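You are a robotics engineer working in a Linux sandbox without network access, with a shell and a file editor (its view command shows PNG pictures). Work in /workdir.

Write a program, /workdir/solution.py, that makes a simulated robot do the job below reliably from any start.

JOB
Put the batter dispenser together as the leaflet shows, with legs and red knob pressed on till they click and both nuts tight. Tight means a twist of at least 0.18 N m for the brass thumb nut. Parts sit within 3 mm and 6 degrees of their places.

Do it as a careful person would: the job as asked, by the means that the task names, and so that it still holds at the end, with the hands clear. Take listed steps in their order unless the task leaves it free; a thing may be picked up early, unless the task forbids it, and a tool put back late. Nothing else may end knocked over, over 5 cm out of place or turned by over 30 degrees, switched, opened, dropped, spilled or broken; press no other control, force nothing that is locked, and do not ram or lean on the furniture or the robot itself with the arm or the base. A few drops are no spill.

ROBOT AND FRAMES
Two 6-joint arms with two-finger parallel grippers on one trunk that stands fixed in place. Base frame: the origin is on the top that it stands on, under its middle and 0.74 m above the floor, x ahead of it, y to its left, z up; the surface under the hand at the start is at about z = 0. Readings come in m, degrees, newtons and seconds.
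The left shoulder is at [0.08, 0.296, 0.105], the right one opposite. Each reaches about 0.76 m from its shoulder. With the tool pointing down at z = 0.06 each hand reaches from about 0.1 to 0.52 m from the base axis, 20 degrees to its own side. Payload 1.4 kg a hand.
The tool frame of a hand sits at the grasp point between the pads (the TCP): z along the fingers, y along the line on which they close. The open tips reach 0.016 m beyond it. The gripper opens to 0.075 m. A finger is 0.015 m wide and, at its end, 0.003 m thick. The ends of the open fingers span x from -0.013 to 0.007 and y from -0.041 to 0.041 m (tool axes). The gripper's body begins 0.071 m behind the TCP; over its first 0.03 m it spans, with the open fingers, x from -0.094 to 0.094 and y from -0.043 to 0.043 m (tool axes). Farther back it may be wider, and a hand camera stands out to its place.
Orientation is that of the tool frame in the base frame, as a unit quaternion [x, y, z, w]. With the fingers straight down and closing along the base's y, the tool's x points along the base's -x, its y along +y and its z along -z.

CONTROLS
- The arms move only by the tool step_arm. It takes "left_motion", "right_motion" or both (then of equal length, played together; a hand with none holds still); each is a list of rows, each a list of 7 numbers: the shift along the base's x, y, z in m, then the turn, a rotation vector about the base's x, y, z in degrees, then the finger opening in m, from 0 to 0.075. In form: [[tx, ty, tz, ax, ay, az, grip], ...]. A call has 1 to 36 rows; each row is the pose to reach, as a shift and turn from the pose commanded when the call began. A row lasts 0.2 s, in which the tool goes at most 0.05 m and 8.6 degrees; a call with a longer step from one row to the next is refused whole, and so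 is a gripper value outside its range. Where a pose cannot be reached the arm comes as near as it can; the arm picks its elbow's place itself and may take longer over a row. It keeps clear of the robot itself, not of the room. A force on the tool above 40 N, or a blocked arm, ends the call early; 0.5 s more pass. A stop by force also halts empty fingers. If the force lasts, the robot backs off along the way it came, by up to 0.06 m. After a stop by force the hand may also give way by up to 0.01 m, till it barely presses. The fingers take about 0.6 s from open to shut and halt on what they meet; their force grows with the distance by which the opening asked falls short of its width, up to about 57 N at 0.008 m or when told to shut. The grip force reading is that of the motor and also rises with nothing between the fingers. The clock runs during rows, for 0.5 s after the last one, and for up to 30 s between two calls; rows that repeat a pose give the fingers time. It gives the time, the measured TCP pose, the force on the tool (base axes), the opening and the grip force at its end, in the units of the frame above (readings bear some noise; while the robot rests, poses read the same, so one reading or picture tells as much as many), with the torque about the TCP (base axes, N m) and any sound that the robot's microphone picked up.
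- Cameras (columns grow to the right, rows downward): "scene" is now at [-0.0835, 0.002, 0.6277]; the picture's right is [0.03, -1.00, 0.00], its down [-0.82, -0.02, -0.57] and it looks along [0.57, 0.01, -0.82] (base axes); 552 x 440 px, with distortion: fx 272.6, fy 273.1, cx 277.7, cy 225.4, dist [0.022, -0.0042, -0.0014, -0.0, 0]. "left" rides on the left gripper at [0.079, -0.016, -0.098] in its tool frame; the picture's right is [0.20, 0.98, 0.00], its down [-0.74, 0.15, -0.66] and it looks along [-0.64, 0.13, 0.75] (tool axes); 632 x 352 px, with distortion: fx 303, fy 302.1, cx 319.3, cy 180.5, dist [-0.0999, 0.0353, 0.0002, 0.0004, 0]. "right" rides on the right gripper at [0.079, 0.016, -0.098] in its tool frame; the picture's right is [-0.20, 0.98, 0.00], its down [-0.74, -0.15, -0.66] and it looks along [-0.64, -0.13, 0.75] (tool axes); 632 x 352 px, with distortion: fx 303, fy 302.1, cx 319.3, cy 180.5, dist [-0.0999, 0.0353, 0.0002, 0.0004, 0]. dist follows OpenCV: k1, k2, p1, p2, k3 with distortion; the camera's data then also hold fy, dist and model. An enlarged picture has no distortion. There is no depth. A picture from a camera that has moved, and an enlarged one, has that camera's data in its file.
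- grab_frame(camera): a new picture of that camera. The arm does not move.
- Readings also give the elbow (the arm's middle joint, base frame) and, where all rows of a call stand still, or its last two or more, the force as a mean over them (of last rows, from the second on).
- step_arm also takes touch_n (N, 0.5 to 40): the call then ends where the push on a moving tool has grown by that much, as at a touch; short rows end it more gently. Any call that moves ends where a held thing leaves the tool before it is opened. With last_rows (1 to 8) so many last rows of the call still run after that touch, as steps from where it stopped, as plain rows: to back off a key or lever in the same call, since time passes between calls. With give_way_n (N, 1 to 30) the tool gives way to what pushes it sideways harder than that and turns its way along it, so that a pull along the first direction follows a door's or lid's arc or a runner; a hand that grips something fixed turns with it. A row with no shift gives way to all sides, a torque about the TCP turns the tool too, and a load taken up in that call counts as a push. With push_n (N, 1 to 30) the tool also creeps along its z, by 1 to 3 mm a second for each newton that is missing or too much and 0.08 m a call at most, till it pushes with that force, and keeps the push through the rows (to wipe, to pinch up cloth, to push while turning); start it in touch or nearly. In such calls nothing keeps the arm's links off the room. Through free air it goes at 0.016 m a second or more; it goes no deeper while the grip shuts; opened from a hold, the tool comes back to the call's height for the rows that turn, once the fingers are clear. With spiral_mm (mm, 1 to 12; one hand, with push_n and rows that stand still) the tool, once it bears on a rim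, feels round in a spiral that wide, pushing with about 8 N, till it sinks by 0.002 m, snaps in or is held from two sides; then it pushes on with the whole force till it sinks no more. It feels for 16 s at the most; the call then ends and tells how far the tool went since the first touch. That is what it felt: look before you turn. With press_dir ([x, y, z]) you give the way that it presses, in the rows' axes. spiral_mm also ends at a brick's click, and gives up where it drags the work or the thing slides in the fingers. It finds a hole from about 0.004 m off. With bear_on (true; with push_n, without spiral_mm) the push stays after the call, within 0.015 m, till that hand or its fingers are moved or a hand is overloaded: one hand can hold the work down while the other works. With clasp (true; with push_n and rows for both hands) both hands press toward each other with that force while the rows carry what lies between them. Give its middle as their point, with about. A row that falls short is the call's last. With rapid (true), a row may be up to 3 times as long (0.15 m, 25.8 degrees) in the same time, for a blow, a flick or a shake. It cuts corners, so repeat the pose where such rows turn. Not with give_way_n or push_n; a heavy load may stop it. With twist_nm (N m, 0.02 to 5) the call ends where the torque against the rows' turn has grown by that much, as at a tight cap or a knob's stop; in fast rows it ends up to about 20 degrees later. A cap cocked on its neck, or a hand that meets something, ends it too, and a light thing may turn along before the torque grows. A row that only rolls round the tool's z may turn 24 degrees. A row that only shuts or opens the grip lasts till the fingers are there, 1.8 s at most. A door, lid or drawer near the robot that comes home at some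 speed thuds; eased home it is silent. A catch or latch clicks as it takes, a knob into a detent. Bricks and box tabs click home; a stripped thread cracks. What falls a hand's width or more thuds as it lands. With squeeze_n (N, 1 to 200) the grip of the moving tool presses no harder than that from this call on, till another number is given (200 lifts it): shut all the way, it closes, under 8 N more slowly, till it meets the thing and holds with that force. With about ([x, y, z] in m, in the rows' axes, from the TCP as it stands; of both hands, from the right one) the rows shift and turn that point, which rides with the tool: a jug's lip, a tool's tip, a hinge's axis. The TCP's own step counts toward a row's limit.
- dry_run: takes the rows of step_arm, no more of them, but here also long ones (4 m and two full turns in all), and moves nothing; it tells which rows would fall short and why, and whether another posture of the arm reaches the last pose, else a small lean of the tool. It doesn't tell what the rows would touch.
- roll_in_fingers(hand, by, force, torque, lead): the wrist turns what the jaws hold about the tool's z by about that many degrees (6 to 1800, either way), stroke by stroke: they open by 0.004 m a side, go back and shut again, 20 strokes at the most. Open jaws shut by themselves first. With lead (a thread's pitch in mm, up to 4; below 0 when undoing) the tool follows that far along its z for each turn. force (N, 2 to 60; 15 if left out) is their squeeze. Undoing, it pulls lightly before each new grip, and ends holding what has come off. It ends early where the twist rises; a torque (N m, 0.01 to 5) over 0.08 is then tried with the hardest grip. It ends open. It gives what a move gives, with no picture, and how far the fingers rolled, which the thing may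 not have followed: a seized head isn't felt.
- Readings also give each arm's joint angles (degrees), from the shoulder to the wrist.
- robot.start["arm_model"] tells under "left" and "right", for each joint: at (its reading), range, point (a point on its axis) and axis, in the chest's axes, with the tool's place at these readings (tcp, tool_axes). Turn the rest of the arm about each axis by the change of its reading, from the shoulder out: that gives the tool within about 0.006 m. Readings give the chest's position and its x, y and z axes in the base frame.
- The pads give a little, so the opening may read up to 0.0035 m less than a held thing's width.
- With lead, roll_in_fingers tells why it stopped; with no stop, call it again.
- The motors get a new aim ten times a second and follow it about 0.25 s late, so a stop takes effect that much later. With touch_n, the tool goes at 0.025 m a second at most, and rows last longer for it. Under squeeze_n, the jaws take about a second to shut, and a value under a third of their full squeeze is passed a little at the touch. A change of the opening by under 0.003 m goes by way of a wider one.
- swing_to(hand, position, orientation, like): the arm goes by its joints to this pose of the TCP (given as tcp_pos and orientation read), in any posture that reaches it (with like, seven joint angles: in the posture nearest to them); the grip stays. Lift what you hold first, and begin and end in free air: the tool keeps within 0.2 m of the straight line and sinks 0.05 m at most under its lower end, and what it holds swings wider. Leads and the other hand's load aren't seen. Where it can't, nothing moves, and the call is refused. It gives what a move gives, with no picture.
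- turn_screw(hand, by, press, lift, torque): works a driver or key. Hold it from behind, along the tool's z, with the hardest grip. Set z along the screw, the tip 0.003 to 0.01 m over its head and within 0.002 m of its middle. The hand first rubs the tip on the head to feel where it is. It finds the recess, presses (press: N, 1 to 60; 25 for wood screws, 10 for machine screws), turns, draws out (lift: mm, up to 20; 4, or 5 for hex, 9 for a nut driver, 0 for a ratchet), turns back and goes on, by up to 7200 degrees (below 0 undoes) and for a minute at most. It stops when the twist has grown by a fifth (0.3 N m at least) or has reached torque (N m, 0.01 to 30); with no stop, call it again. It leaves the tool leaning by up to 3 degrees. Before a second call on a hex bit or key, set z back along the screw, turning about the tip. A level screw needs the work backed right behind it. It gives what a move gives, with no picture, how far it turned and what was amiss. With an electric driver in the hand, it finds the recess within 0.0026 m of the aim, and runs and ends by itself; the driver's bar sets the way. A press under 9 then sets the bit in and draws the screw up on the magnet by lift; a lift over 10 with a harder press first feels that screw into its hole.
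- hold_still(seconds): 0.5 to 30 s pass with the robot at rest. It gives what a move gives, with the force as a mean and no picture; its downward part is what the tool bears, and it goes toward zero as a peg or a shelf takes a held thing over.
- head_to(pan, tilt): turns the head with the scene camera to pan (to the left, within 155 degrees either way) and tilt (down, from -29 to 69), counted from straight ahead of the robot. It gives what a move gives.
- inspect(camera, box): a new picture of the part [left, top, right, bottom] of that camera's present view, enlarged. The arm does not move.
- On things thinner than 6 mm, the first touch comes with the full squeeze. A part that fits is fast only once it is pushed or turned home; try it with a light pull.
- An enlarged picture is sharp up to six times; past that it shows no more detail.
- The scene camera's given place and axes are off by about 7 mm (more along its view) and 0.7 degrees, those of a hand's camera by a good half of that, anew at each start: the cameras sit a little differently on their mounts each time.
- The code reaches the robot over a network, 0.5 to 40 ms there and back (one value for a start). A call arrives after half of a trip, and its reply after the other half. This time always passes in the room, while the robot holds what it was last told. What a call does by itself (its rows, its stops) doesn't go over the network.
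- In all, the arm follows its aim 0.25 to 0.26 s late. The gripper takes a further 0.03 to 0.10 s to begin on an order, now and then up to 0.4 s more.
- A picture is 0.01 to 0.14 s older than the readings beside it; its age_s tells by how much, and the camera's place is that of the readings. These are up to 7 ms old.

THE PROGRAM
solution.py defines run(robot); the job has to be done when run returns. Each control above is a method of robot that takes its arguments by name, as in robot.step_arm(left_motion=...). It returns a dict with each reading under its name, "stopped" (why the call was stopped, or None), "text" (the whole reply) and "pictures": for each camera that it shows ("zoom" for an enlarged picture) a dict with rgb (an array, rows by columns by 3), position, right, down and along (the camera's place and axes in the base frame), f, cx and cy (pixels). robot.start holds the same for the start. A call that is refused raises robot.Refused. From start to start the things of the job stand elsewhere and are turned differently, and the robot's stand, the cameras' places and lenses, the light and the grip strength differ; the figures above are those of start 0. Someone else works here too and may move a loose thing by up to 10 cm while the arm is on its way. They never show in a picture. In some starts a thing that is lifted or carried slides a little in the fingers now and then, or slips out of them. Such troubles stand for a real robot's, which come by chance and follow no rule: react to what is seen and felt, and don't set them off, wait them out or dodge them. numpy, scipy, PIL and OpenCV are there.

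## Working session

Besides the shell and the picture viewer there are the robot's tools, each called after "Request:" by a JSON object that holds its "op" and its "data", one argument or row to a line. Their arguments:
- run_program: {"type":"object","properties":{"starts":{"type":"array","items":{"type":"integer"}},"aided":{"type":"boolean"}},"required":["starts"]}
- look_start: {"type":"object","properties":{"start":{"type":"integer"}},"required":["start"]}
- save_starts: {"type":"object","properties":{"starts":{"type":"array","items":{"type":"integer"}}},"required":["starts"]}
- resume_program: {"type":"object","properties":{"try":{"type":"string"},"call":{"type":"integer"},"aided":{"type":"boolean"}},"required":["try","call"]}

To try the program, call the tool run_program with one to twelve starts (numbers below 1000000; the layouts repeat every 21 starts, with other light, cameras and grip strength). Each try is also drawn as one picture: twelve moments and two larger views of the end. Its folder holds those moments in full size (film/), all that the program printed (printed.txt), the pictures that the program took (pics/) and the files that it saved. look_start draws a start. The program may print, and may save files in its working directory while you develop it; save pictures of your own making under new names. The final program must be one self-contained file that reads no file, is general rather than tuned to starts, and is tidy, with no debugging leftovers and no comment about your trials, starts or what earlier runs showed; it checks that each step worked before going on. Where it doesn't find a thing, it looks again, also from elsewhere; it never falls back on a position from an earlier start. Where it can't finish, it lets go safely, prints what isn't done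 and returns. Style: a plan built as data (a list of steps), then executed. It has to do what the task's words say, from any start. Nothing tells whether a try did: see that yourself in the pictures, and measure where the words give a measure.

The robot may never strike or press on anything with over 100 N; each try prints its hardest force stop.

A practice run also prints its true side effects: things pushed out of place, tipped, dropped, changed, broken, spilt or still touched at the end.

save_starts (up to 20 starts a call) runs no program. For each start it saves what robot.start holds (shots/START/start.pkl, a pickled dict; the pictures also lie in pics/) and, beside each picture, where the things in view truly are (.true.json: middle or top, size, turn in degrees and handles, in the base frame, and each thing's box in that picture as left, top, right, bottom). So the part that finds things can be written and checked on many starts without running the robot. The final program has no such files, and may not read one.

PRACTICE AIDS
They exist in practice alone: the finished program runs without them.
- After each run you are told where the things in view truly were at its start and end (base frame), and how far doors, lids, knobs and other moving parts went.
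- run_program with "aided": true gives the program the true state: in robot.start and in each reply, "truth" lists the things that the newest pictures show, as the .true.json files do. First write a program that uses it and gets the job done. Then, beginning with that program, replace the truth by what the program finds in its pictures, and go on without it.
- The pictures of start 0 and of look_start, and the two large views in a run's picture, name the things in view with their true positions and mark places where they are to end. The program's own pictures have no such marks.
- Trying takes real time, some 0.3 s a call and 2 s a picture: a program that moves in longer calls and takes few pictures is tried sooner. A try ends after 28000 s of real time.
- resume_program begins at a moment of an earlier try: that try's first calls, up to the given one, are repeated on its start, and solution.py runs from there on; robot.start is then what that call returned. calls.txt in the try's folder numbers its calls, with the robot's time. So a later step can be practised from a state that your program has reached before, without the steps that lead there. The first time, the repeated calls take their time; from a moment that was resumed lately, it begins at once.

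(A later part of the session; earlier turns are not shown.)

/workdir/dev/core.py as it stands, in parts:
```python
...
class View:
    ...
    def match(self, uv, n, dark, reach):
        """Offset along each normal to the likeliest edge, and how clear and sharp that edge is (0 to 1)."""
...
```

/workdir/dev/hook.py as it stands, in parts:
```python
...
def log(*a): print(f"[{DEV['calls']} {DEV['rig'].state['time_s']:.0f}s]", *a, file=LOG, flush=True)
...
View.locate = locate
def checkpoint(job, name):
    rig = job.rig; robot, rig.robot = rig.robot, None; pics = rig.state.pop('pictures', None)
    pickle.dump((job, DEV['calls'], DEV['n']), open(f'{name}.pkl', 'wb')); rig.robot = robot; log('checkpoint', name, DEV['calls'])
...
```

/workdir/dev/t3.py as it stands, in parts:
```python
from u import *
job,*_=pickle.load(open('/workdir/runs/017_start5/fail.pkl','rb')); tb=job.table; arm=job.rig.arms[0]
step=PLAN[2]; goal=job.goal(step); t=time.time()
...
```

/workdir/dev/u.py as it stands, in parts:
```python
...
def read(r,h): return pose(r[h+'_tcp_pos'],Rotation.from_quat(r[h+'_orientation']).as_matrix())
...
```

```bash
cd /workdir
cat > tools/lg.py <<'E'
import sys,glob,re
# lg.py RUN [from] [to] [mode] : compact log; mode s = summary (scores inline, only last moves), f = full
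d=sorted(glob.glob('/workdir/runs/'+sys.argv[1]+'*'))[-1]; L=open(d+'/log.txt').read().split('\n'); a=sys.argv[2:]+['']*3
i=next((k for k,l in enumerate(L) if a[0] and re.search(a[0],l)),0); j=next((k for k,l in enumerate(L) if k>i and a[1] and re.search(a[1],l)),len(L)); L=[re.sub(' +',' ',l) for l in L[i:j+1]]
if a[2]=='f': print('\n'.join(l[:170] for l in L)); sys.exit()
row=[]
for k,l in enumerate(L):
    m=re.match(r'\[.*?\] see (\d+) (\w)\w* (\w+) ([\d.]+) \d+ \((\S+) (\S+) (\S+)',l)
    if m:
        off=sum(float(x)**2 for x in m.groups()[4:])**.5
        row.append((m[1]+':' if not row else '')+f"{m[2]}{m[4][1:]}/{off:.0f}"); continue
    if ' mv ' in l and k+2<len(L) and ' mv ' in L[k+1] and ' mv ' in L[k+2] and ' mv ' in L[min(k+3,len(L)-1)]: continue
    if ' mv ' in l and k+1<len(L) and ' see ' in L[k+1] and 'placed' not in ' '.join(L[k:k+8]): continue
    if 'checkpoint' in l: continue
    print((' '.join(row)+' | ' if row else '')+re.sub(r' M\(.*?\)','',l)[:150]); row=[]
if row: print(' '.join(row))
E
python3 tools/lg.py 020_start16 'checkpoint ready'
```

```text
[56 80s] HOLD cup 1.22 left 12 [40, 310]
031:l.88/7 l.81/1 l.78/0 l.77/0 | [68 97s] picked F(-0.7 0.1 -1.8) a-r(1.7 -0.5 6.5) w52.1 off (0.2 0.0 -1.2 0.0 0.1 0.0)
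035:r.67/3 l.69/2 s.72/0 r.57/0 l.67/0 s.65/1 | [73 107s] measured True (0.0 2.0 24.0 0.8 -0.2 -0.2) slid (0.1 -0.0 -0.0 -0.1 0.3 0.0) local (0.8 -0.2 -1.0 0.1 -0.5 0.1)
[74 111s] mv 3 (0.2 0.4 17.5 0.2 -0.0 0.2) F(0.6 -0.7 0.6) a-r(-0.7 -0.5 0.1) w52.1
041:r.68/0 l.71/0 s.73/0 r.67/0 l.66/0 s.65/0 | [78 112s] measured True (-0.1 -0.3 12.8 0.0 -0.4 -0.1) slid (-0.0 0.0 -0.0 -0.0 -0.0 0.0) local (0.7 -0.3 -1.1 0.1 -0.7 0.1)
[80 117s] mv 3 (0.2 -0.1 7.1 -0.2 0.3 0.1) F(0.6 -1.2 -0.7) a-r(-0.4 -0.5 0.5) w52.1
[81 118s] mv 5 (0.1 -0.5 0.5 -0.2 0.2 0.1) F(-0.1 -1.6 6.0) a-r(-0.4 -0.1 -4.0) w52.1
[82 120s] mv 3 (0.2 -0.6 0.7 -0.3 -0.0 0.0) F(0.8 -0.8 1.3) a-r(-0.0 -0.0 -1.1) w52.1
047:r.64/0 l.64/0 s.68/0 r.66/1 l.73/1 s.61/1 | [87 123s] placed True (0.1 -1.0 0.4 0.1 -0.3 -0.0)
[88 132s] HOLD leg 1.02 left 45 [60, 0]
053:l.55/5 l.55/1 l.58/0 l.62/0 | [100 148s] picked F(-0.6 -0.1 -1.4) a-r(2.1 -0.0 5.6) w10.7 off (-1.0 0.0 -0.8 -0.0 -0.2 0.0)
057:r.61/8 l.86/2 s.73/0 r.60/1 l.47/0 s.50/0 | [105 159s] measured True (-1.3 0.1 34.4 0.2 1.1 -0.2) slid (0.9 0.3 -0.2 -0.2 1.6 0.1) local (0.2 -2.0 -1.4 0.3 -0.4 -0.2)
[106 163s] mv 3 (-0.1 -0.0 31.2 0.2 0.4 0.2) F(0.1 0.3 0.2) a-r(-0.5 -0.9 0.3) w10.7
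[107 164s] mv 3 (-0.2 0.4 21.5 0.1 0.2 -0.2) F(0.3 -0.9 0.2) a-r(-0.5 -1.2 2.7) w10.7
063:r.61/1 l.78/1 s.73/0 r.50/1 l.54/1 s.00/0 | [111 165s] measured True (1.6 1.8 21.0 0.2 -0.1 -0.0) slid (-0.4 0.1 0.5 -0.1 0.5 0.1) local (0.7 -0.9 -1.0 0.3 -0.6 -0.1)
[113 170s] mv 3 (-0.3 -0.8 14.9 -0.3 -0.1 0.2) F(-1.0 0.4 0.8) a-r(-0.1 -0.1 -0.9) w10.7
[114 171s] mv 3 (-0.5 0.3 12.0 0.2 0.2 -0.3) F(-0.1 -1.0 0.8) a-r(0.2 -0.2 2.0) w10.7
[115 173s] mv 7 (1.2 0.5 0.2 0.2 -0.1 -0.3) F(0.2 -1.2 2.0) a-r(-1.2 -0.3 -2.1) w10.7
[116 174s] reply step_arm None {'heard': 'snap'}
[116 174s] mv 4 (1.8 0.5 -0.8 0.2 -0.2 -0.3) F(-0.2 -1.2 6.0) a-r(-1.7 -0.4 -7.0) w10.7
[117 175s] mv 3 (2.1 0.6 -0.4 0.2 -0.4 -0.3) F(0.5 1.0 0.6) a-r(-0.1 -0.1 -1.4) w10.7
069:r.61/0 l.75/0 s.70/0 r.66/1 l.53/1 s.00/0 | [122 178s] placed True (0.4 -0.0 0.5 -0.3 0.9 0.0)
[123 186s] HOLD leg 1.02 left 45 [50, 260]
075:l.56/2 l.58/2 l.63/1 l.63/0 | [136 204s] picked F(0.2 2.0 -1.4) a-r(2.4 0.8 3.8) w10.6 off (-0.8 0.0 -0.7 0.0 -0.1 -0.0)
079:r.67/4 l.68/1 s.55/0 r.73/1 l.50/1 s.61/1 | [141 216s] measured True (-1.7 2.4 33.5 0.3 0.6 0.2) slid (1.1 0.0 -0.0 0.1 0.3 -0.1) local (-0.6 0.6 -0.8 0.1 0.2 0.1)
[142 221s] mv 3 (0.4 1.0 31.9 0.1 0.0 -0.2) F(-3.2 1.8 -1.2) a-r(0.8 -0.0 0.4) w10.6
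[143 222s] mv 3 (-0.3 -0.3 24.7 0.1 0.0 -0.2) F(-0.2 1.6 0.0) a-r(1.1 0.3 -0.3) w10.6
085:r.67/1 l.66/1 s.59/1 r.69/1 l.42/1 s.25/0 | [147 223s] measured True (-0.5 -1.2 20.1 -0.1 0.1 0.2) slid (0.3 -0.0 0.1 0.0 0.0 -0.0) local (-0.2 0.3 -1.1 0.2 0.1 0.2)
[148 227s] mv 3 (0.9 0.4 15.9 0.1 -0.2 0.4) F(3.0 -1.8 1.4) a-r(1.1 0.8 -0.5) w10.6
[149 228s] mv 3 (0.0 -0.1 13.7 -0.0 -0.1 -0.0) F(0.1 -0.3 2.9) a-r(1.2 0.8 -0.2) w10.6
[150 230s] mv 7 (0.6 0.6 -0.3 0.0 -0.1 0.1) F(-0.4 1.3 4.8) a-r(0.6 0.2 -3.9) w10.6
[151 232s] reply step_arm None {'heard': 'snap'}
[151 232s] mv 4 (-0.8 -0.1 -1.1 -0.2 0.2 -0.1) F(0.3 3.9 8.1) a-r(1.8 0.6 -9.1) w10.6
[152 233s] mv 3 (-1.2 0.2 -0.7 -0.1 0.1 -0.1) F(2.2 1.7 -0.3) a-r(0.4 -0.2 -1.4) w10.6
091:r.67/0 l.64/1 s.53/1 r.76/0 l.60/1 s.45/0 | [157 236s] placed True (0.3 0.3 0.2 -0.1 -0.1 0.0)
[158 244s] HOLD leg 1.02 left 45 [40, 280]
097:l.59/2 l.64/2 l.64/0 l.67/1 | [172 262s] picked F(0.4 0.6 -1.4) a-r(1.1 -0.6 4.0) w10.6 off (-0.4 0.0 -0.5 -0.0 0.1 0.0)
101:r.61/3 l.59/2 s.66/1 r.49/1 l.46/1 s.60/1 | [177 271s] measured True (-0.6 1.6 34.9 -0.8 0.1 -0.1) slid (1.3 0.4 0.0 -0.2 -0.3 0.2) local (1.4 0.9 0.5 -0.1 -0.0 0.1)
[178 275s] mv 3 (0.5 0.7 31.7 0.1 0.2 0.3) F(1.1 0.8 0.2) a-r(-0.5 -0.3 -0.1) w10.6
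[179 276s] mv 3 (0.3 0.1 24.3 0.2 0.2 -0.1) F(-0.1 0.2 0.6) a-r(-1.0 -0.1 -0.5) w10.6
107:r.60/1 l.62/1 s.64/1 r.51/1 l.52/1 s.50/1 | [183 277s] measured True (-0.5 -0.3 18.9 -0.1 0.3 -0.1) slid (-0.1 -0.2 0.2 0.1 -0.2 -0.1) local (1.6 1.0 0.1 -0.1 0.1 0.1)
[185 283s] mv 3 (-1.1 -0.7 13.4 -0.0 0.1 -0.2) F(0.1 0.1 -0.3) a-r(-0.3 0.2 0.5) w10.6
[186 284s] mv 3 (-0.5 -0.2 13.4 -0.0 -0.1 -0.1) F(0.5 -0.1 0.3) a-r(0.3 0.3 0.4) w10.6
[187 286s] mv 7 (0.1 0.2 0.1 0.2 -0.3 0.1) F(0.2 1.8 3.9) a-r(-0.1 0.0 -3.6) w10.6
[188 288s] reply step_arm None {'heard': 'snap'}
[188 288s] mv 4 (-0.0 0.4 -0.9 -0.2 -0.2 0.5) F(0.7 2.8 8.5) a-r(0.0 -0.4 -8.5) w10.6
[189 289s] mv 3 (-0.1 0.7 -0.8 -0.3 -0.1 0.6) F(-0.3 0.3 0.4) a-r(0.0 -0.4 -1.2) w10.6
113:r.59/2 l.63/1 s.66/1 r.79/0 l.51/0 s.71/1 | [194 292s] placed True (-0.1 -0.0 -0.3 -0.2 -0.0 0.0)
[195 300s] HOLD ring 1.15 left 20 [0, 0]
119:l.62/5 l.61/1 l.56/0 l.53/0 | [207 314s] picked F(-0.1 0.3 -2.7) a-r(0.6 -0.8 2.8) w7.9 off (0.4 0.0 -0.4 0.0 0.3 -0.0)
123:r.59/3 l.51/1 s.56/0 r.55/3 l.51/1 s.50/1 | [212 325s] measured True (0.7 -0.7 32.1 0.5 0.8 2.7) slid (-2.7 0.2 1.1 -0.7 0.1 -2.9) local (-0.8 -1.3 0.1 0.1 -0.4 -0.0)
[213 331s] mv 4 (-0.0 0.5 31.5 0.1 0.2 0.4) F(-3.9 0.3 -3.4) a-r(-0.3 -0.4 0.2) w8.0
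[214 332s] mv 3 (-0.1 -0.3 24.8 -0.1 -0.3 -0.0) F(1.6 -1.2 1.1) a-r(-0.1 -0.1 -0.5) w8.0
129:r.56/0 l.57/1 s.54/0 r.56/1 l.50/1 s.52/1 | [218 333s] measured True (0.3 0.2 22.0 -0.0 -0.4 -0.0) slid (-0.0 0.0 -0.0 -0.0 -0.0 -0.1) local (-0.6 -1.6 -0.0 0.1 -0.5 -0.2)
[220 340s] mv 3 (-0.2 -0.1 13.9 0.2 -0.0 -0.0) F(1.4 0.4 0.9) a-r(-0.0 -1.0 -1.9) w8.0
[221 342s] mv 7 (0.3 -0.3 -0.2 -0.2 -0.1 -0.1) F(0.0 -1.2 3.0) a-r(-0.6 -0.8 -5.4) w8.0
[222 343s] mv 3 (0.4 -0.1 -0.0 -0.2 -0.2 -0.1) F(0.3 -0.3 -0.3) a-r(-0.0 -0.2 -1.1) w8.0
135:r.59/0 l.54/1 s.55/0 r.57/1 l.60/1 s.50/1 | [227 346s] placed True (0.4 -0.4 0.3 -0.2 0.0 -0.1)
[228 354s] HOLD funnel 1.09 right 34 [0, 0]
141:r.53/6 r.52/2 r.53/1 r.53/0 | [240 372s] picked F(-2.3 -1.3 -5.0) a-r(1.7 -1.3 8.6) w3.4 off (-1.4 0.0 -1.2 0.0 -0.2 0.0)
145:r.67/7 s.63/1 r.51/3 s.41/2 | [243 378s] measured True (-19.6 -15.1 64.9 -4.0 2.7 -3.0) slid (2.4 1.3 -0.8 1.1 0.2 1.9) local (-6.7 -0.1 -2.7 -0.2 0.0 0.1)
[244 383s] mv 8 (-3.3 -3.4 32.0 -0.5 0.8 -0.0) F(-2.7 -3.5 -6.7) a-r(2.0 1.6 2.1) w3.4
[245 384s] mv 3 (-0.3 0.2 27.1 0.2 0.2 0.2) F(0.8 1.7 -0.2) a-r(2.0 1.9 1.8) w3.4
149:r.77/1 s.64/1 r.53/0 s.55/0 | [248 385s] measured True (0.3 0.8 23.9 -0.1 0.1 0.1) slid (0.2 0.1 -0.2 0.1 0.1 0.2) local (-5.6 0.2 -1.8 -0.3 0.1 0.2)
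[250 391s] mv 3 (0.1 -0.3 17.4 0.1 -0.1 0.0) F(0.8 0.9 -2.7) a-r(1.9 2.5 2.3) w3.4
[251 393s] mv 8 (0.0 0.2 0.5 0.5 -0.2 -0.0) F(0.3 0.6 1.5) a-r(2.3 2.9 -2.2) w3.4
[252 394s] mv 3 (0.1 -0.2 1.4 0.9 -0.4 -0.0) F(1.5 2.5 -0.4) a-r(0.2 1.3 -1.9) w3.4
153:r.85/0 s.65/1 r.55/1 s.57/1 | [256 398s] placed True (0.2 -0.2 -0.2 0.0 -0.0 -0.2)
[257 406s] HOLD plunger 1.03 left 45 [50, 310]
157:l.78/3 l.70/1 l.71/0 l.70/0 | [272 425s] picked F(-0.5 0.1 -1.6) a-r(0.9 0.9 3.8) w8.5 off (0.2 0.0 -1.0 0.0 -0.0 -0.0)
161:r.53/5 l.83/5 s.55/1 r.51/7 l.60/3 s.67/2 | [277 434s] measured True (-5.5 1.2 122.4 0.7 0.7 0.8) slid (5.7 -1.3 -3.9 0.4 1.9 -0.4) local (-1.2 -2.9 -0.3 -0.8 -1.0 0.5)
[278 440s] mv 12 (-1.2 -1.8 39.2 -0.1 0.5 -0.5) F(-1.1 -2.4 1.1) a-r(-0.6 1.7 0.8) w8.5
[279 441s] mv 3 (0.2 -0.3 32.0 0.0 0.1 -0.4) F(1.2 -2.0 1.4) a-r(-1.0 2.0 0.7) w8.5
167:r.57/0 l.51/5 s.53/1 r.59/2 l.62/1 s.71/0 | [283 442s] measured True (1.0 1.9 27.8 -0.1 -0.9 -0.4) slid (-3.8 1.1 3.3 -0.4 -1.9 0.4) local (-1.7 -1.3 -1.3 -0.1 0.0 0.2)
[285 448s] mv 3 (0.2 0.3 23.1 -0.1 -0.1 0.2) F(0.4 -0.6 0.3) a-r(-0.9 0.8 -0.8) w8.5
[286 450s] mv 9 (0.4 -0.6 1.1 -0.5 -0.3 0.4) F(0.5 -1.2 5.0) a-r(-0.7 0.8 -5.7) w8.5
[287 452s] mv 3 (0.2 -0.7 1.1 -0.5 -0.3 -0.1) F(-1.3 -0.5 0.2) a-r(0.1 0.1 -1.0) w8.5
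173:r.56/0 l.59/1 s.50/1 r.44/2 l.37/2 s.79/1 | [292 455s] placed True (-0.2 -1.0 1.3 -0.3 0.4 -0.0)
```

View /workdir/runs/020_start16/film.png

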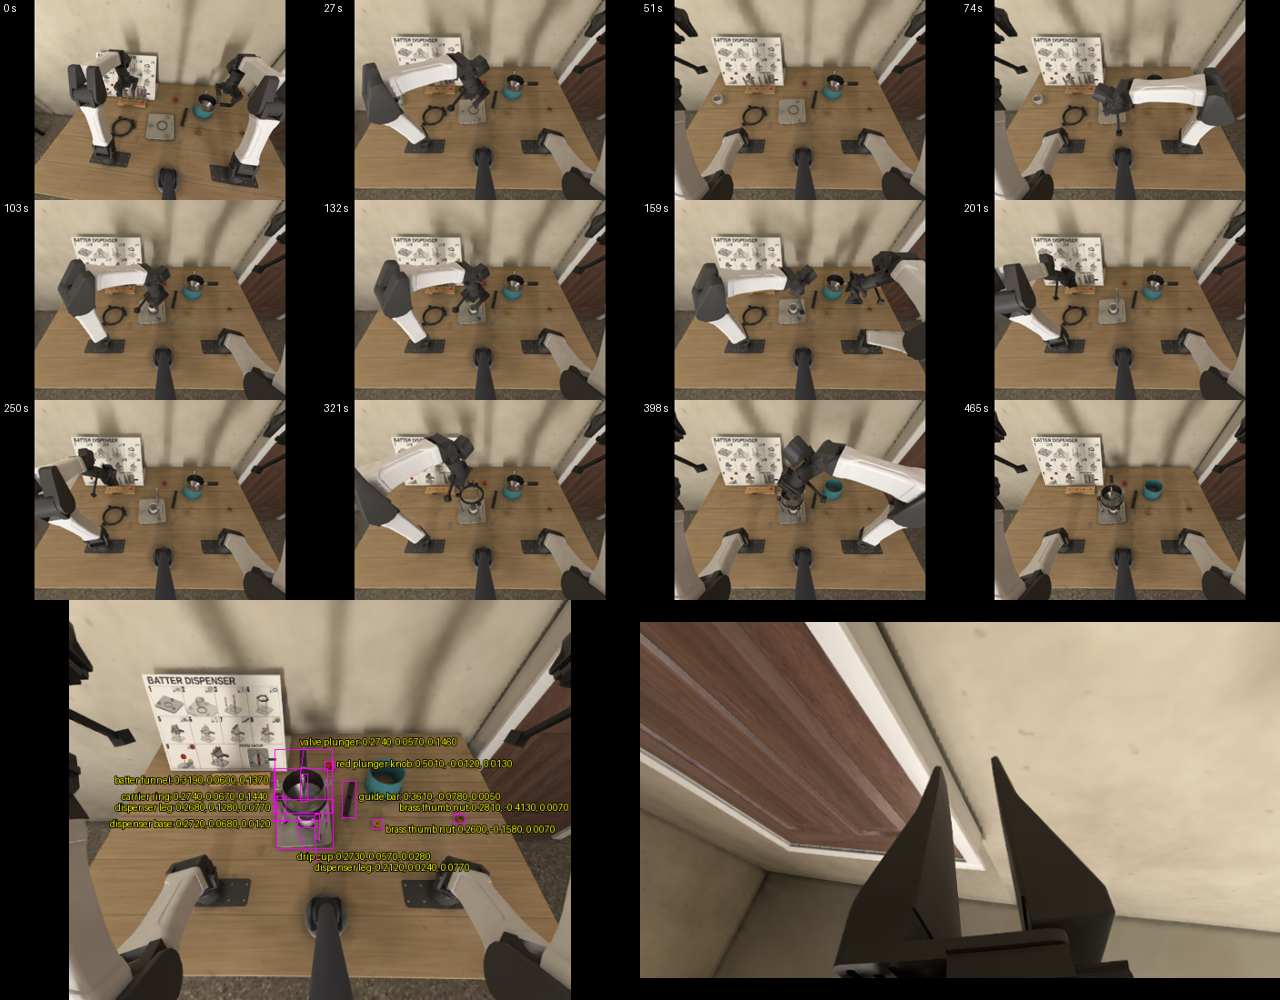

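```bash
cd /workdir && wc -l src/*.py dev/*.py tools/*.py && cat build.py
```

```text
   180 src/10_geometry.py
   245 src/20_shapes.py
   185 src/30_vision.py
   209 src/40_robot.py
   150 src/50_table.py
    81 src/60_grasps.py
   178 src/70_survey.py
    79 src/75_calibrate.py
    76 src/78_measure.py
   111 src/80_skills.py
    72 src/90_plan.py
    25 dev/ba.py
  1566 dev/core.py
    17 dev/e1.py
    10 dev/e2.py
     6 dev/e3.py
    12 dev/err1.py
    21 dev/err2.py
    16 dev/feas.py
    19 dev/fitbase.py
    53 dev/fitfinger.py
    26 dev/fitparts.py
    72 dev/hook.py
    37 dev/k.py
    15 dev/replay.py
    14 dev/t1.py
     9 dev/t2.py
     6 dev/t3.py
    32 dev/tsurvey.py
    41 dev/u.py
   155 dev/vis.py
    41 dev/x.py
    16 tools/lg.py
    11 tools/mont.py
     9 tools/ov.py
     8 tools/sh.py
  3803 total
import glob,sys
core=''.join(open(f).read() for f in sorted(glob.glob('/workdir/src/*.py'))).rstrip()+'\n'
open('/workdir/dev/core.py','w').write(core)
if sys.argv[1:]==['final']: open('/workdir/solution.py','w').write(core)
elif len(sys.argv)>1:
    head="import sys; sys.path.insert(0,'/workdir/dev')\nimport core\nfrom core import *\n"
    open('/workdir/solution.py','w').write(head+''.join('\n\n'+open('/workdir/dev/'+a+'.py').read() for a in sys.argv[1:]))
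```

```bash
cd /workdir && cat src/10_geometry.py src/20_shapes.py
```

```text
"""Puts the batter dispenser together as its leaflet shows.

Parts are found with the scene camera and measured by fitting the edges of their shapes to the
pictures. Each arm learns its own pose error from views of the dispenser's base. Every move is
checked against a model of the table, and every step is checked by sight before the next begins.
Lengths are in metres and angles in degrees; only the shapes are written in millimetres.
"""
import copy
from collections import namedtuple
from functools import lru_cache

import cv2
import numpy as np
from scipy.linalg import block_diag
from scipy.sparse.csgraph import dijkstra
from scipy.spatial import ConvexHull
from scipy.spatial.transform import Rotation

MM = 1e-3
UP = np.array([0.0, 0.0, 1.0])
norm = np.linalg.norm


class Setback(Exception):
    """A step did not work out; it may be tried again."""


# ---------------------------------------------------------------- geometry

def rx(a):
    c, s = np.cos(np.radians(a)), np.sin(np.radians(a))
    return np.array([[1, 0, 0], [0, c, -s], [0, s, c]])


def ry(a):
    c, s = np.cos(np.radians(a)), np.sin(np.radians(a))
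    return np.array([[c, 0, s], [0, 1, 0], [-s, 0, c]])


def rz(a):
    c, s = np.cos(np.radians(a)), np.sin(np.radians(a))
    return np.array([[c, -s, 0], [s, c, 0], [0, 0, 1]])


def pose(p=(0, 0, 0), R=np.eye(3)):
    T = np.eye(4)
    T[:3, :3], T[:3, 3] = R, p
    return T


def inv(T):
    return pose(-T[:3, :3].T @ T[:3, 3], T[:3, :3].T)


def apply(T, points):
    return np.asarray(points) @ T[:3, :3].T + T[:3, 3]


def unit(v):
    v = np.asarray(v, float)
    return v / (norm(v, axis=-1, keepdims=True) + 1e-12)


def wrap(a):
    return (a + 180) % 360 - 180


def heading(v):
    return np.degrees(np.arctan2(v[1], v[0]))


def lean(T):
    return np.degrees(np.arccos(np.clip(T[2, 2], -1, 1)))


def raised(T, height):
    return pose(UP * height) @ T


def twist(x):
    """Pose from a shift and a rotation vector in radians."""
    return pose(x[:3], Rotation.from_rotvec(x[3:]).as_matrix())


def untwist(T):
    return np.r_[T[:3, 3], Rotation.from_matrix(T[:3, :3]).as_rotvec()]


def between(A, B):
    """Shift and turn, along the base's axes, that lead from pose A to pose B."""
    turn = Rotation.from_matrix(B[:3, :3] @ A[:3, :3].T).as_rotvec(degrees=True)
    return np.r_[B[:3, 3] - A[:3, 3], turn]


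def shifted(A, d):
    return pose(A[:3, 3] + d[:3], Rotation.from_rotvec(d[3:], degrees=True).as_matrix() @ A[:3, :3])


def line(A, B, step=0.02, turn=6.0):
    d = between(A, B)
    n = int(max(norm(d[:3]) / step, norm(d[3:]) / turn)) + 1
    return [shifted(A, d * k / n) for k in range(1, n + 1)]


def about(point, R):
    """Rotation R about a point."""
    return pose(point - R @ point, R)


def align(a, b):
    """Smallest rotation that takes direction a to direction b."""
    axis = np.cross(unit(a), unit(b))
    return Rotation.from_rotvec(unit(axis) * np.arctan2(norm(axis), unit(a) @ unit(b))).as_matrix()


def adjoint(T):
    """Carries a small twist from frame T into the frame that T is given in."""
    R = T[:3, :3]
    return np.block([[R, np.cross(T[:3, 3], R.T).T], [np.zeros((3, 3)), R]])


def doubt(mm, degrees, pivot=(0, 0, 0)):
    """Covariance of a pose that may be off by a shift and by a turn about a pivot."""
    A = adjoint(pose(pivot))
    return A @ np.diag(np.r_[np.ones(3) * mm * MM, np.radians(np.ones(3) * degrees)] ** 2) @ A.T


# ---------------------------------------------------------------- kinematics
# Joints: swivel, shoulder, elbow, wrist pitch, wrist yaw, roll; side is 1 for left, -1 for right.

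JOINT_LOW = np.array([-135, -70, 25, -88, -88, -118])
JOINT_HIGH = np.array([135, 110, 172, 88, 88, 118])
WRIST_TO_TCP = np.array([0.044, 0, 0.1663])


def shoulder(side):
    return np.array([0.06, 0.3 * side, 0.105])


def chain(side, q):
    """Frames of the upper arm, forearm, wrist and tool."""
    upper = pose(shoulder(side), rz(q[0])) @ pose([0.02, 0, 0], ry(q[1]))
    fore = upper @ pose([0, 0, 0.264], ry(q[2]))
    wrist = fore @ pose([-0.06, 0, 0.245], ry(q[3]))
    R = rx(q[4]) @ rz(q[5])
    return upper, fore, wrist, wrist @ pose(R @ WRIST_TO_TCP + [0, 0, 0.074], R)


def joints(side, T):
    """Joint angles for a tool pose; NaN where it is out of reach."""
    w = T[:3, 3] - T[:3, :3] @ WRIST_TO_TCP - shoulder(side)
    swivel = heading(w)
    M = rz(-swivel) @ T[:3, :3]
    pitch = np.arctan2(M[0, 2], M[2, 2]) % (2 * np.pi)
    r, z = np.hypot(w[0], w[1]) - 0.02 - 0.074 * np.sin(pitch), w[2] - 0.074 * np.cos(pitch)
    fore = np.hypot(0.06, 0.245)
    c = (r * r + z * z - 0.264 ** 2 - fore ** 2) / (2 * 0.264 * fore)
    if abs(c) > 1:
        return np.full(6, np.nan)
    bend = np.arccos(c)
    a = np.arctan2(r, z) - np.arctan2(fore * np.sin(bend), 0.264 + fore * c)
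    b = bend + np.arctan2(0.06, 0.245)
    rest = [a, b, pitch - a - b, -np.arcsin(np.clip(M[1, 2], -1, 1)), np.arctan2(M[1, 0], M[1, 1])]
    return np.r_[swivel, np.degrees(rest)]


def slack(q):
    """Degrees left to the nearest joint limit; a wrist near the swivel axis counts as one."""
    if np.isnan(q[0]):
        return -99.0
    a, b, c = np.radians(np.cumsum(q[1:4]))
    out = 0.02 + 0.264 * np.sin(a) + 0.245 * np.sin(b) - 0.06 * np.cos(b) + 0.074 * np.sin(c)
    return min((q - JOINT_LOW).min(), (JOINT_HIGH - q).min(), (out - 0.04) * 250)


def tool_pose(point, azimuth, tilt, pad=(0, 0, 0)):
    """Tool tilted from straight down toward an azimuth, jaws level, with its spot `pad` at `point`."""
    return pose(point, rz(azimuth) @ ry(180 - tilt)) @ pose(-np.asarray(pad, float))


# ---------------------------------------------------------------- solids

Edges = namedtuple("Edges", "point along outward weight dark")


def joined(pieces):
    return Edges(*map(np.concatenate, zip(*pieces)))


class Solid:
    """A body with edges to look for (unless its weight is 0), that hides things and takes up room."""

    def __init__(self, frame, centre, radius, dark=False, weight=1.0, crease=0.6):
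        self.frame, self.centre, self.radius = frame, centre, radius
        self.dark, self.weight, self.crease = dark, weight, crease

    def moved(self, T):
        other = copy.copy(self)
        other.frame, other.centre = T @ self.frame, apply(T, self.centre)
        return other

    def edges(self, eye, step):
        e = joined(self.own_edges(apply(inv(self.frame), eye), step))
        R = self.frame[:3, :3].T
        return apply(self.frame, e.point), e.along @ R, e.outward @ R, e.weight * self.weight, e.dark * self.dark

    def hides(self, points, eye):
        ray = unit(points - eye)
        near = norm(np.cross(self.centre - eye, ray), axis=1) < self.radius
        if near.any():
            back = inv(self.frame)
            near[near] = self.own_hides(apply(back, points[near]), apply(back, eye))
        return near

    def distance(self, points):
        return self.own_distance(apply(inv(self.frame), points))


class Turned(Solid):
    """Solid of revolution; its profile of (r, z) runs out along the bottom, up, and in along the top.
    All edges but its upright sides count `ends` times."""

    def __init__(self, profile, at=(0, 0), ends=1, **looks):
        self.p, self.ends = np.array(profile, float) * MM, ends
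        self.d = np.roll(self.p, -1, 0) - self.p
        self.n = unit(np.c_[self.d[:, 1], -self.d[:, 0]])
        middle = (self.p[:, 1].min() + self.p[:, 1].max()) / 2
        frame = pose([at[0] * MM, at[1] * MM, 0])
        super().__init__(frame, frame[:3, 3] + UP * middle, norm(self.p - [0, middle], axis=1).max(), **looks)

    def own_edges(self, eye, step):
        for i, (r, z) in enumerate(self.p):
            a, b = self.n[i - 1], self.n[i]
            if r > 0:
                t = np.linspace(0, 2 * np.pi, max(16, int(2 * np.pi * r / step)), endpoint=False)
                u = np.c_[np.cos(t), np.sin(t), 0 * t]
                P, before, after = u * r + UP * z, u * a[0] + UP * a[1], u * b[0] + UP * b[1]
                faces = ((eye - P) * before).sum(1) > 0, ((eye - P) * after).sum(1) > 0
                convex, rim = a[0] * b[1] > a[1] * b[0], faces[0] != faces[1]
                crease = (a @ b < 0.8) * self.crease * (1 if convex else 0.5)
                weight = np.where(rim, convex, faces[0] * crease) * min(1, 2 * np.pi * r / step / len(t))
                yield P, np.cross(UP, u), unit(before + after), weight * self.ends, rim
            if b[0] > 0.05 and r + self.d[i, 0] / 2 > 0:
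                c = (b[0] * r - b[1] * (eye[2] - z)) / (b[0] * np.hypot(eye[0], eye[1]) + 1e-12)
                n = int(norm(self.d[i]) / step) + 1
                k, one = (np.arange(n)[:, None] + 0.5) / n, np.ones((n, 1))
                for t in np.arctan2(eye[1], eye[0]) + np.array([1, -1]) * np.arccos(c) if abs(c) < 1 else ():
                    u = np.array([np.cos(t), np.sin(t), 0])
                    d = u * self.d[i, 0] + UP * self.d[i, 1]
                    weight = one[:, 0] * (self.ends if self.d[i, 0] else 1)
                    yield u * r + UP * z + k * d, one * unit(d), one * (u * b[0] + UP * b[1]), weight, one[:, 0]

    def own_hides(self, P, eye):
        d, hit = eye - P, np.zeros(len(P), bool)
        with np.errstate(all="ignore"):
            for (r0, z0), (dr, dz) in zip(self.p, self.d):
                if dz == 0:
                    t = (z0 - P[:, 2]) / d[:, 2]
                    r = norm(P[:, :2] + t[:, None] * d[:, :2], axis=1)
                    hit |= (t > 0) & (t < 1) & (abs(r - r0 - dr / 2) < abs(dr) / 2)
                elif r0 + dr / 2 > 0:
                    m, n = r0 + dr / dz * (P[:, 2] - z0), dr / dz * d[:, 2]
                    a, b = (d[:, :2] ** 2).sum(1) - n * n, (P[:, :2] * d[:, :2]).sum(1) - m * n
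                    root = np.sqrt(b * b - a * ((P[:, :2] ** 2).sum(1) - m * m))
                    for t in ((root - b) / a, (-root - b) / a):
                        hit |= (t > 0) & (t < 1) & (abs(P[:, 2] + t * d[:, 2] - z0 - dz / 2) < abs(dz) / 2)
        return hit

    def own_distance(self, P):
        w = np.c_[np.hypot(P[:, 0], P[:, 1]), P[:, 2]][:, None] - self.p
        t = np.clip((w * self.d).sum(2) / (self.d ** 2).sum(1), 0, 1)
        crossed = ((w[..., 1] < 0) != (w[..., 1] < self.d[:, 1])) & ((w * self.n).sum(2) * self.d[:, 1] < 0)
        return norm(w - t[..., None] * self.d, axis=2).min(1) * np.where(crossed.sum(1) % 2, -1, 1)


class Hull(Solid):
    """Convex solid round the given corners."""

    def __init__(self, corners, **looks):
        V = np.array(corners, float) * MM
        hull = ConvexHull(V)
        N = hull.equations[:, :3]
        self.planes = np.unique(hull.equations.round(6), axis=0)
        self.lines = [(*V[np.delete(hull.simplices[i], k)], N[i], N[j]) for i in range(len(N))
                      for k, j in enumerate(hull.neighbors[i]) if j > i and N[i] @ N[j] < 0.9999]
        super().__init__(pose(), V.mean(0), norm(V - V.mean(0), axis=1).max(), **looks)

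    def own_edges(self, eye, step):
        A, B, a, b = map(np.array, zip(*self.lines))
        faces = ((eye - A) * a).sum(1) > 0, ((eye - A) * b).sum(1) > 0
        rim = faces[0] != faces[1]
        weight = np.where(rim, 1, faces[0] * ((a * b).sum(1) < 0.8) * self.crease)
        n = (norm(B - A, axis=1) / step).astype(int) + 1
        i = np.repeat(np.arange(len(n)), n)
        k = (np.arange(len(i)) - (np.cumsum(n) - n)[i] + 0.5) / n[i]
        yield A[i] + k[:, None] * (B - A)[i], unit(B - A)[i], unit(a + b)[i], weight[i], rim[i]

    def own_hides(self, P, eye):
        d = (eye - P) @ self.planes[:, :3].T
        d[abs(d) < 1e-12] = 1e-12
        t = -(P @ self.planes[:, :3].T + self.planes[:, 3]) / d
        return np.where(d < 0, t, 0).max(1).clip(0) < np.where(d > 0, t, 1).min(1).clip(None, 1)

    def own_distance(self, P):
        return (P @ self.planes[:, :3].T + self.planes[:, 3]).max(1)


class Balls(Solid):
    """A rough body made of balls, given as rows of x, y, z and radius in metres."""

    def __init__(self, rows):
        self.at, self.r = rows[:, :3], rows[:, 3]
        centre = self.at.mean(0)
        super().__init__(pose(), centre, (norm(self.at - centre, axis=1) + self.r).max(), weight=0)

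    def own_hides(self, P, eye):
        c = self.at - eye
        t = np.clip(unit(P - eye) @ c.T, 0, norm(P - eye, axis=1)[:, None])
        return ((c * c).sum(1) - 2 * t * (unit(P - eye) @ c.T) + t * t < self.r ** 2).any(1)

    def own_distance(self, P):
        squares = (P * P).sum(1)[:, None] - 2 * P @ self.at.T + (self.at ** 2).sum(1)
        return (np.sqrt(squares.clip(0)) - self.r).min(1)


def box(xs, ys, zs, **looks):
    return Hull([(x, y, z) for x in xs for y in ys for z in zs], **looks)


def tube(inner, outer, low, high, **more):
    return Turned([(inner, low), (outer, low), (outer, high), (inner, high)], **more)


def bore(radius, z, **more):
    """The mouth of a hole in a level face."""
    return tube(radius, radius + 0.01, z - 0.01, z + 0.01, **more)


def moved(solids, T):
    return [s.moved(T) for s in solids]


# ---------------------------------------------------------------- the parts (millimetres, z up)

SOCKETS = [70 * rz(a)[:2, 0] for a in (90, 205, 335)]
STUDS = [(0, 61), (0, -61)]
BLOCK_HOLES = (-72, -24, 24, 72)
PLATE = [(70.5 * np.sign(rz(q + 45)[0, 0]) + 15.1 * rz(q + a)[0, 0],
          66.5 * np.sign(rz(q + 45)[1, 0]) + 15.1 * rz(q + a)[1, 0] + 10)
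         for q in (0, 90, 180, 270) for a in range(0, 91, 15)]

SHAPES = {
    "base": [Hull([(x, y, z) for x, y in PLATE for z in (0.9, 9.7)]),
             tube(28.5, 31.3, 9.7, 14, dark=True, crease=0)]
    + [Turned([(4.1, 9.7), (10, 9.7), (10, 23.2), (9.3, 24), (5, 24), (4.1, 22.3)], at=s) for s in SOCKETS],
    "cup": [Turned([(0, 0.6), (27, 0.6), (27, 35.4), (23.8, 35.4), (23.8, 3), (0, 3)])],
    "leg": [Turned([(0, 0), (2.3, 0), (3.9, 3.7), (3.9, 12), (5.9, 12), (5.9, 117.6), (3.9, 117.6),
                    (3.9, 126.3), (2.3, 130), (0, 130)], crease=0.2, ends=3)],
    "ring": [tube(53.2, 61.8, 0.6, 11.3, dark=True), box((62, 75.8), (-15.8, 15.8), (0.6, 11.5), dark=True)]
    + [tube(4.6, 10.2, 0.4, 11.7, at=s, dark=True) for s in SOCKETS]
    + [Hull([(x, s * y, z) for x in (62, 75.8)
             for y, z in ((10.2, 11.5), (15.8, 11.5), (15.8, 28), (13, 28), (10.2, 24.5))], dark=True)
       for s in (1, -1)],
    "funnel": [Turned([(7, 3), (10.5, 3), (10.5, 18), (51.2, 60), (51.2, 74), (59, 74), (59, 75.4), (51.2, 75.4),
                       (51.2, 115), (50, 115), (50, 60.5), (7, 18.5)], crease=0.4),
               box((51, 80), (-8, 8), (82, 98), weight=0.5),
               Hull([(x, s * y, z) for x in (80, 147) for s in (1, -1)
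                     for y, z in ((6.5, 78.6), (9.2, 81.6), (9.2, 99.4), (6.5, 102.4))], dark=True, crease=0)]
    + [box((-9.9, 9.9), (np.sign(y) * 51, np.sign(y) * 71), (110.8, 115)) for _, y in STUDS]
    + [Turned([(0, 115), (2.9, 115), (2.9, 135), (1.4, 137.5), (0, 137.5)], at=s, weight=1.5) for s in STUDS],
    "plunger": [Turned([(0, 0), (3, 0), (4.9, 4), (4.9, 18), (9.9, 18), (9.9, 28), (4.95, 33.3), (4.95, 137.6),
                        (3, 137.6), (3, 145.8), (1.3, 148), (0, 148)], crease=0.2, ends=3)],
    "bar": [box((-71, 71), (-9.9, 9.9), (0.1, 9.9), dark=True), bore(5.4, 9.9)]
    + [bore(3.4, 9.9, at=(y, 0)) for _, y in STUDS],
    "nut": [tube(3.4, 12.8, 0.3, 13)],
    "knob": [Turned([(0, 0), (8.6, 0), (12.7, 3), (14.8, 8), (15, 13), (14.8, 18), (12.9, 22), (8.2, 25), (0, 25)],
                    crease=0)],
    "block": [box((-100, 100), (-28, 28), (0, 22))],
    "rest": [Turned([(54, 0), (64, 0), (64, 3), (58, 3), (58, 74), (54, 74)])],
    "leaflet": [Hull([(x, y + d, z) for x in (-210, 210) for y, z in ((-96, 1), (52, 265)) for d in (0, 2)]),
                Hull([(x, y, z) for x in (-200, 200) for y, z in ((-85, 0), (96, 0), (58, 250))], weight=0)],
}


def fingers(opening):
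    """Both fingers in the tool frame, each a slim tip on a thick root."""
    solids = []
    for side in (1, -1):
        tip, waist, root = ([(x, side * (opening / MM / 2 + y), z) for x, y, z in section] for section in (
            ((6.3, 0, 14.3), (-4.4, 0, 14.2), (6.8, 2.7, 15.2), (-3, 2.7, 14.2)),
            ((6.5, 0, -12.8), (-27.3, 0, -12.8), (6.8, 7.7, -12.8), (-20, 6, -12.8)),
            ((6.9, 0, -58), (-65.6, 0, -58), (6.8, 26.6, -58), (-50, 20, -58))))
        solids += [Hull(tip + waist, dark=True, crease=0), Hull(waist + root, dark=True, crease=0)]
    return solids


PALM = box((-60, 8), (-45, 45), (-110, -63.5), weight=0)


def ball_row(first, last, count):
    return np.linspace(first, last, count) * MM


# Balls that fill the robot's links, each in the frame of its link; the finger's y counts from its pad.
FINGER_BALLS = np.vstack([ball_row((5, 1.6, 13.8, 1.8), (3, 3.8, -13, 4), 6),
                          ball_row((-3, 1.6, 13.4, 1.8), (-23, 3.3, -13, 3.5), 7),
                          ball_row((-4, 2.5, 2, 2.5), (-10, 3.5, -13, 3.5), 3),
                          ball_row((1, 6, -22, 6.5), (-5, 13, -54, 13), 4),
                          ball_row((-14, 5.5, -22, 5.5), (-29, 12, -54, 12), 4),
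                          ball_row((-29, 5, -22, 5), (-54, 11, -54, 11), 4),
                          ball_row((-72, 11, -64, 13), (-84, 11, -68, 12), 2)])
HAND_BALLS = np.vstack([ball_row((-76, y, -84, 20), (-12, y, -84, 20), 4) for y in (-26, 0, 26)]
                       + [ball_row((-44, 0, -112, 31), (-44, 0, -170, 31), 3)])
CAMERA_BALLS = np.vstack([ball_row((79, -16, -98, 13), (88, -18, -109, 14), 2),
                          ball_row((66, -14, -116, 10), (0, -5, -138, 10), 5)])
LINK_BALLS = (ball_row((0, 0, 60, 45), (0, 0, 264, 55), 5),
              ball_row((-55, 0, 40, 50), (-60, 0, 245, 42), 6),
              np.vstack([ball_row((0, 0, 30, 40), (-45, 0, 60, 36), 2), ball_row((-78, 0, 74, 44), (-78, 0, 74, 44), 1)]))
FEET = [tube(0, 50, 0, 60, at=(-5, 0), weight=0)] \
    + [tube(0, 48, 0, 140, at=(60, y), weight=0) for y in (300, -300)] \
    + [box((10, 92), (y - 102, y + 102), (0, 6), weight=0) for y in (300, -300)]
MAST = Hull([(x + dx, y, z) for x, z in ((0, 60), (-170, 620)) for dx in (-22, 22) for y in (-22, 22)], weight=0)
WALL = box((730, 800), (-1000, 1000), (0, 1000), weight=0)
```

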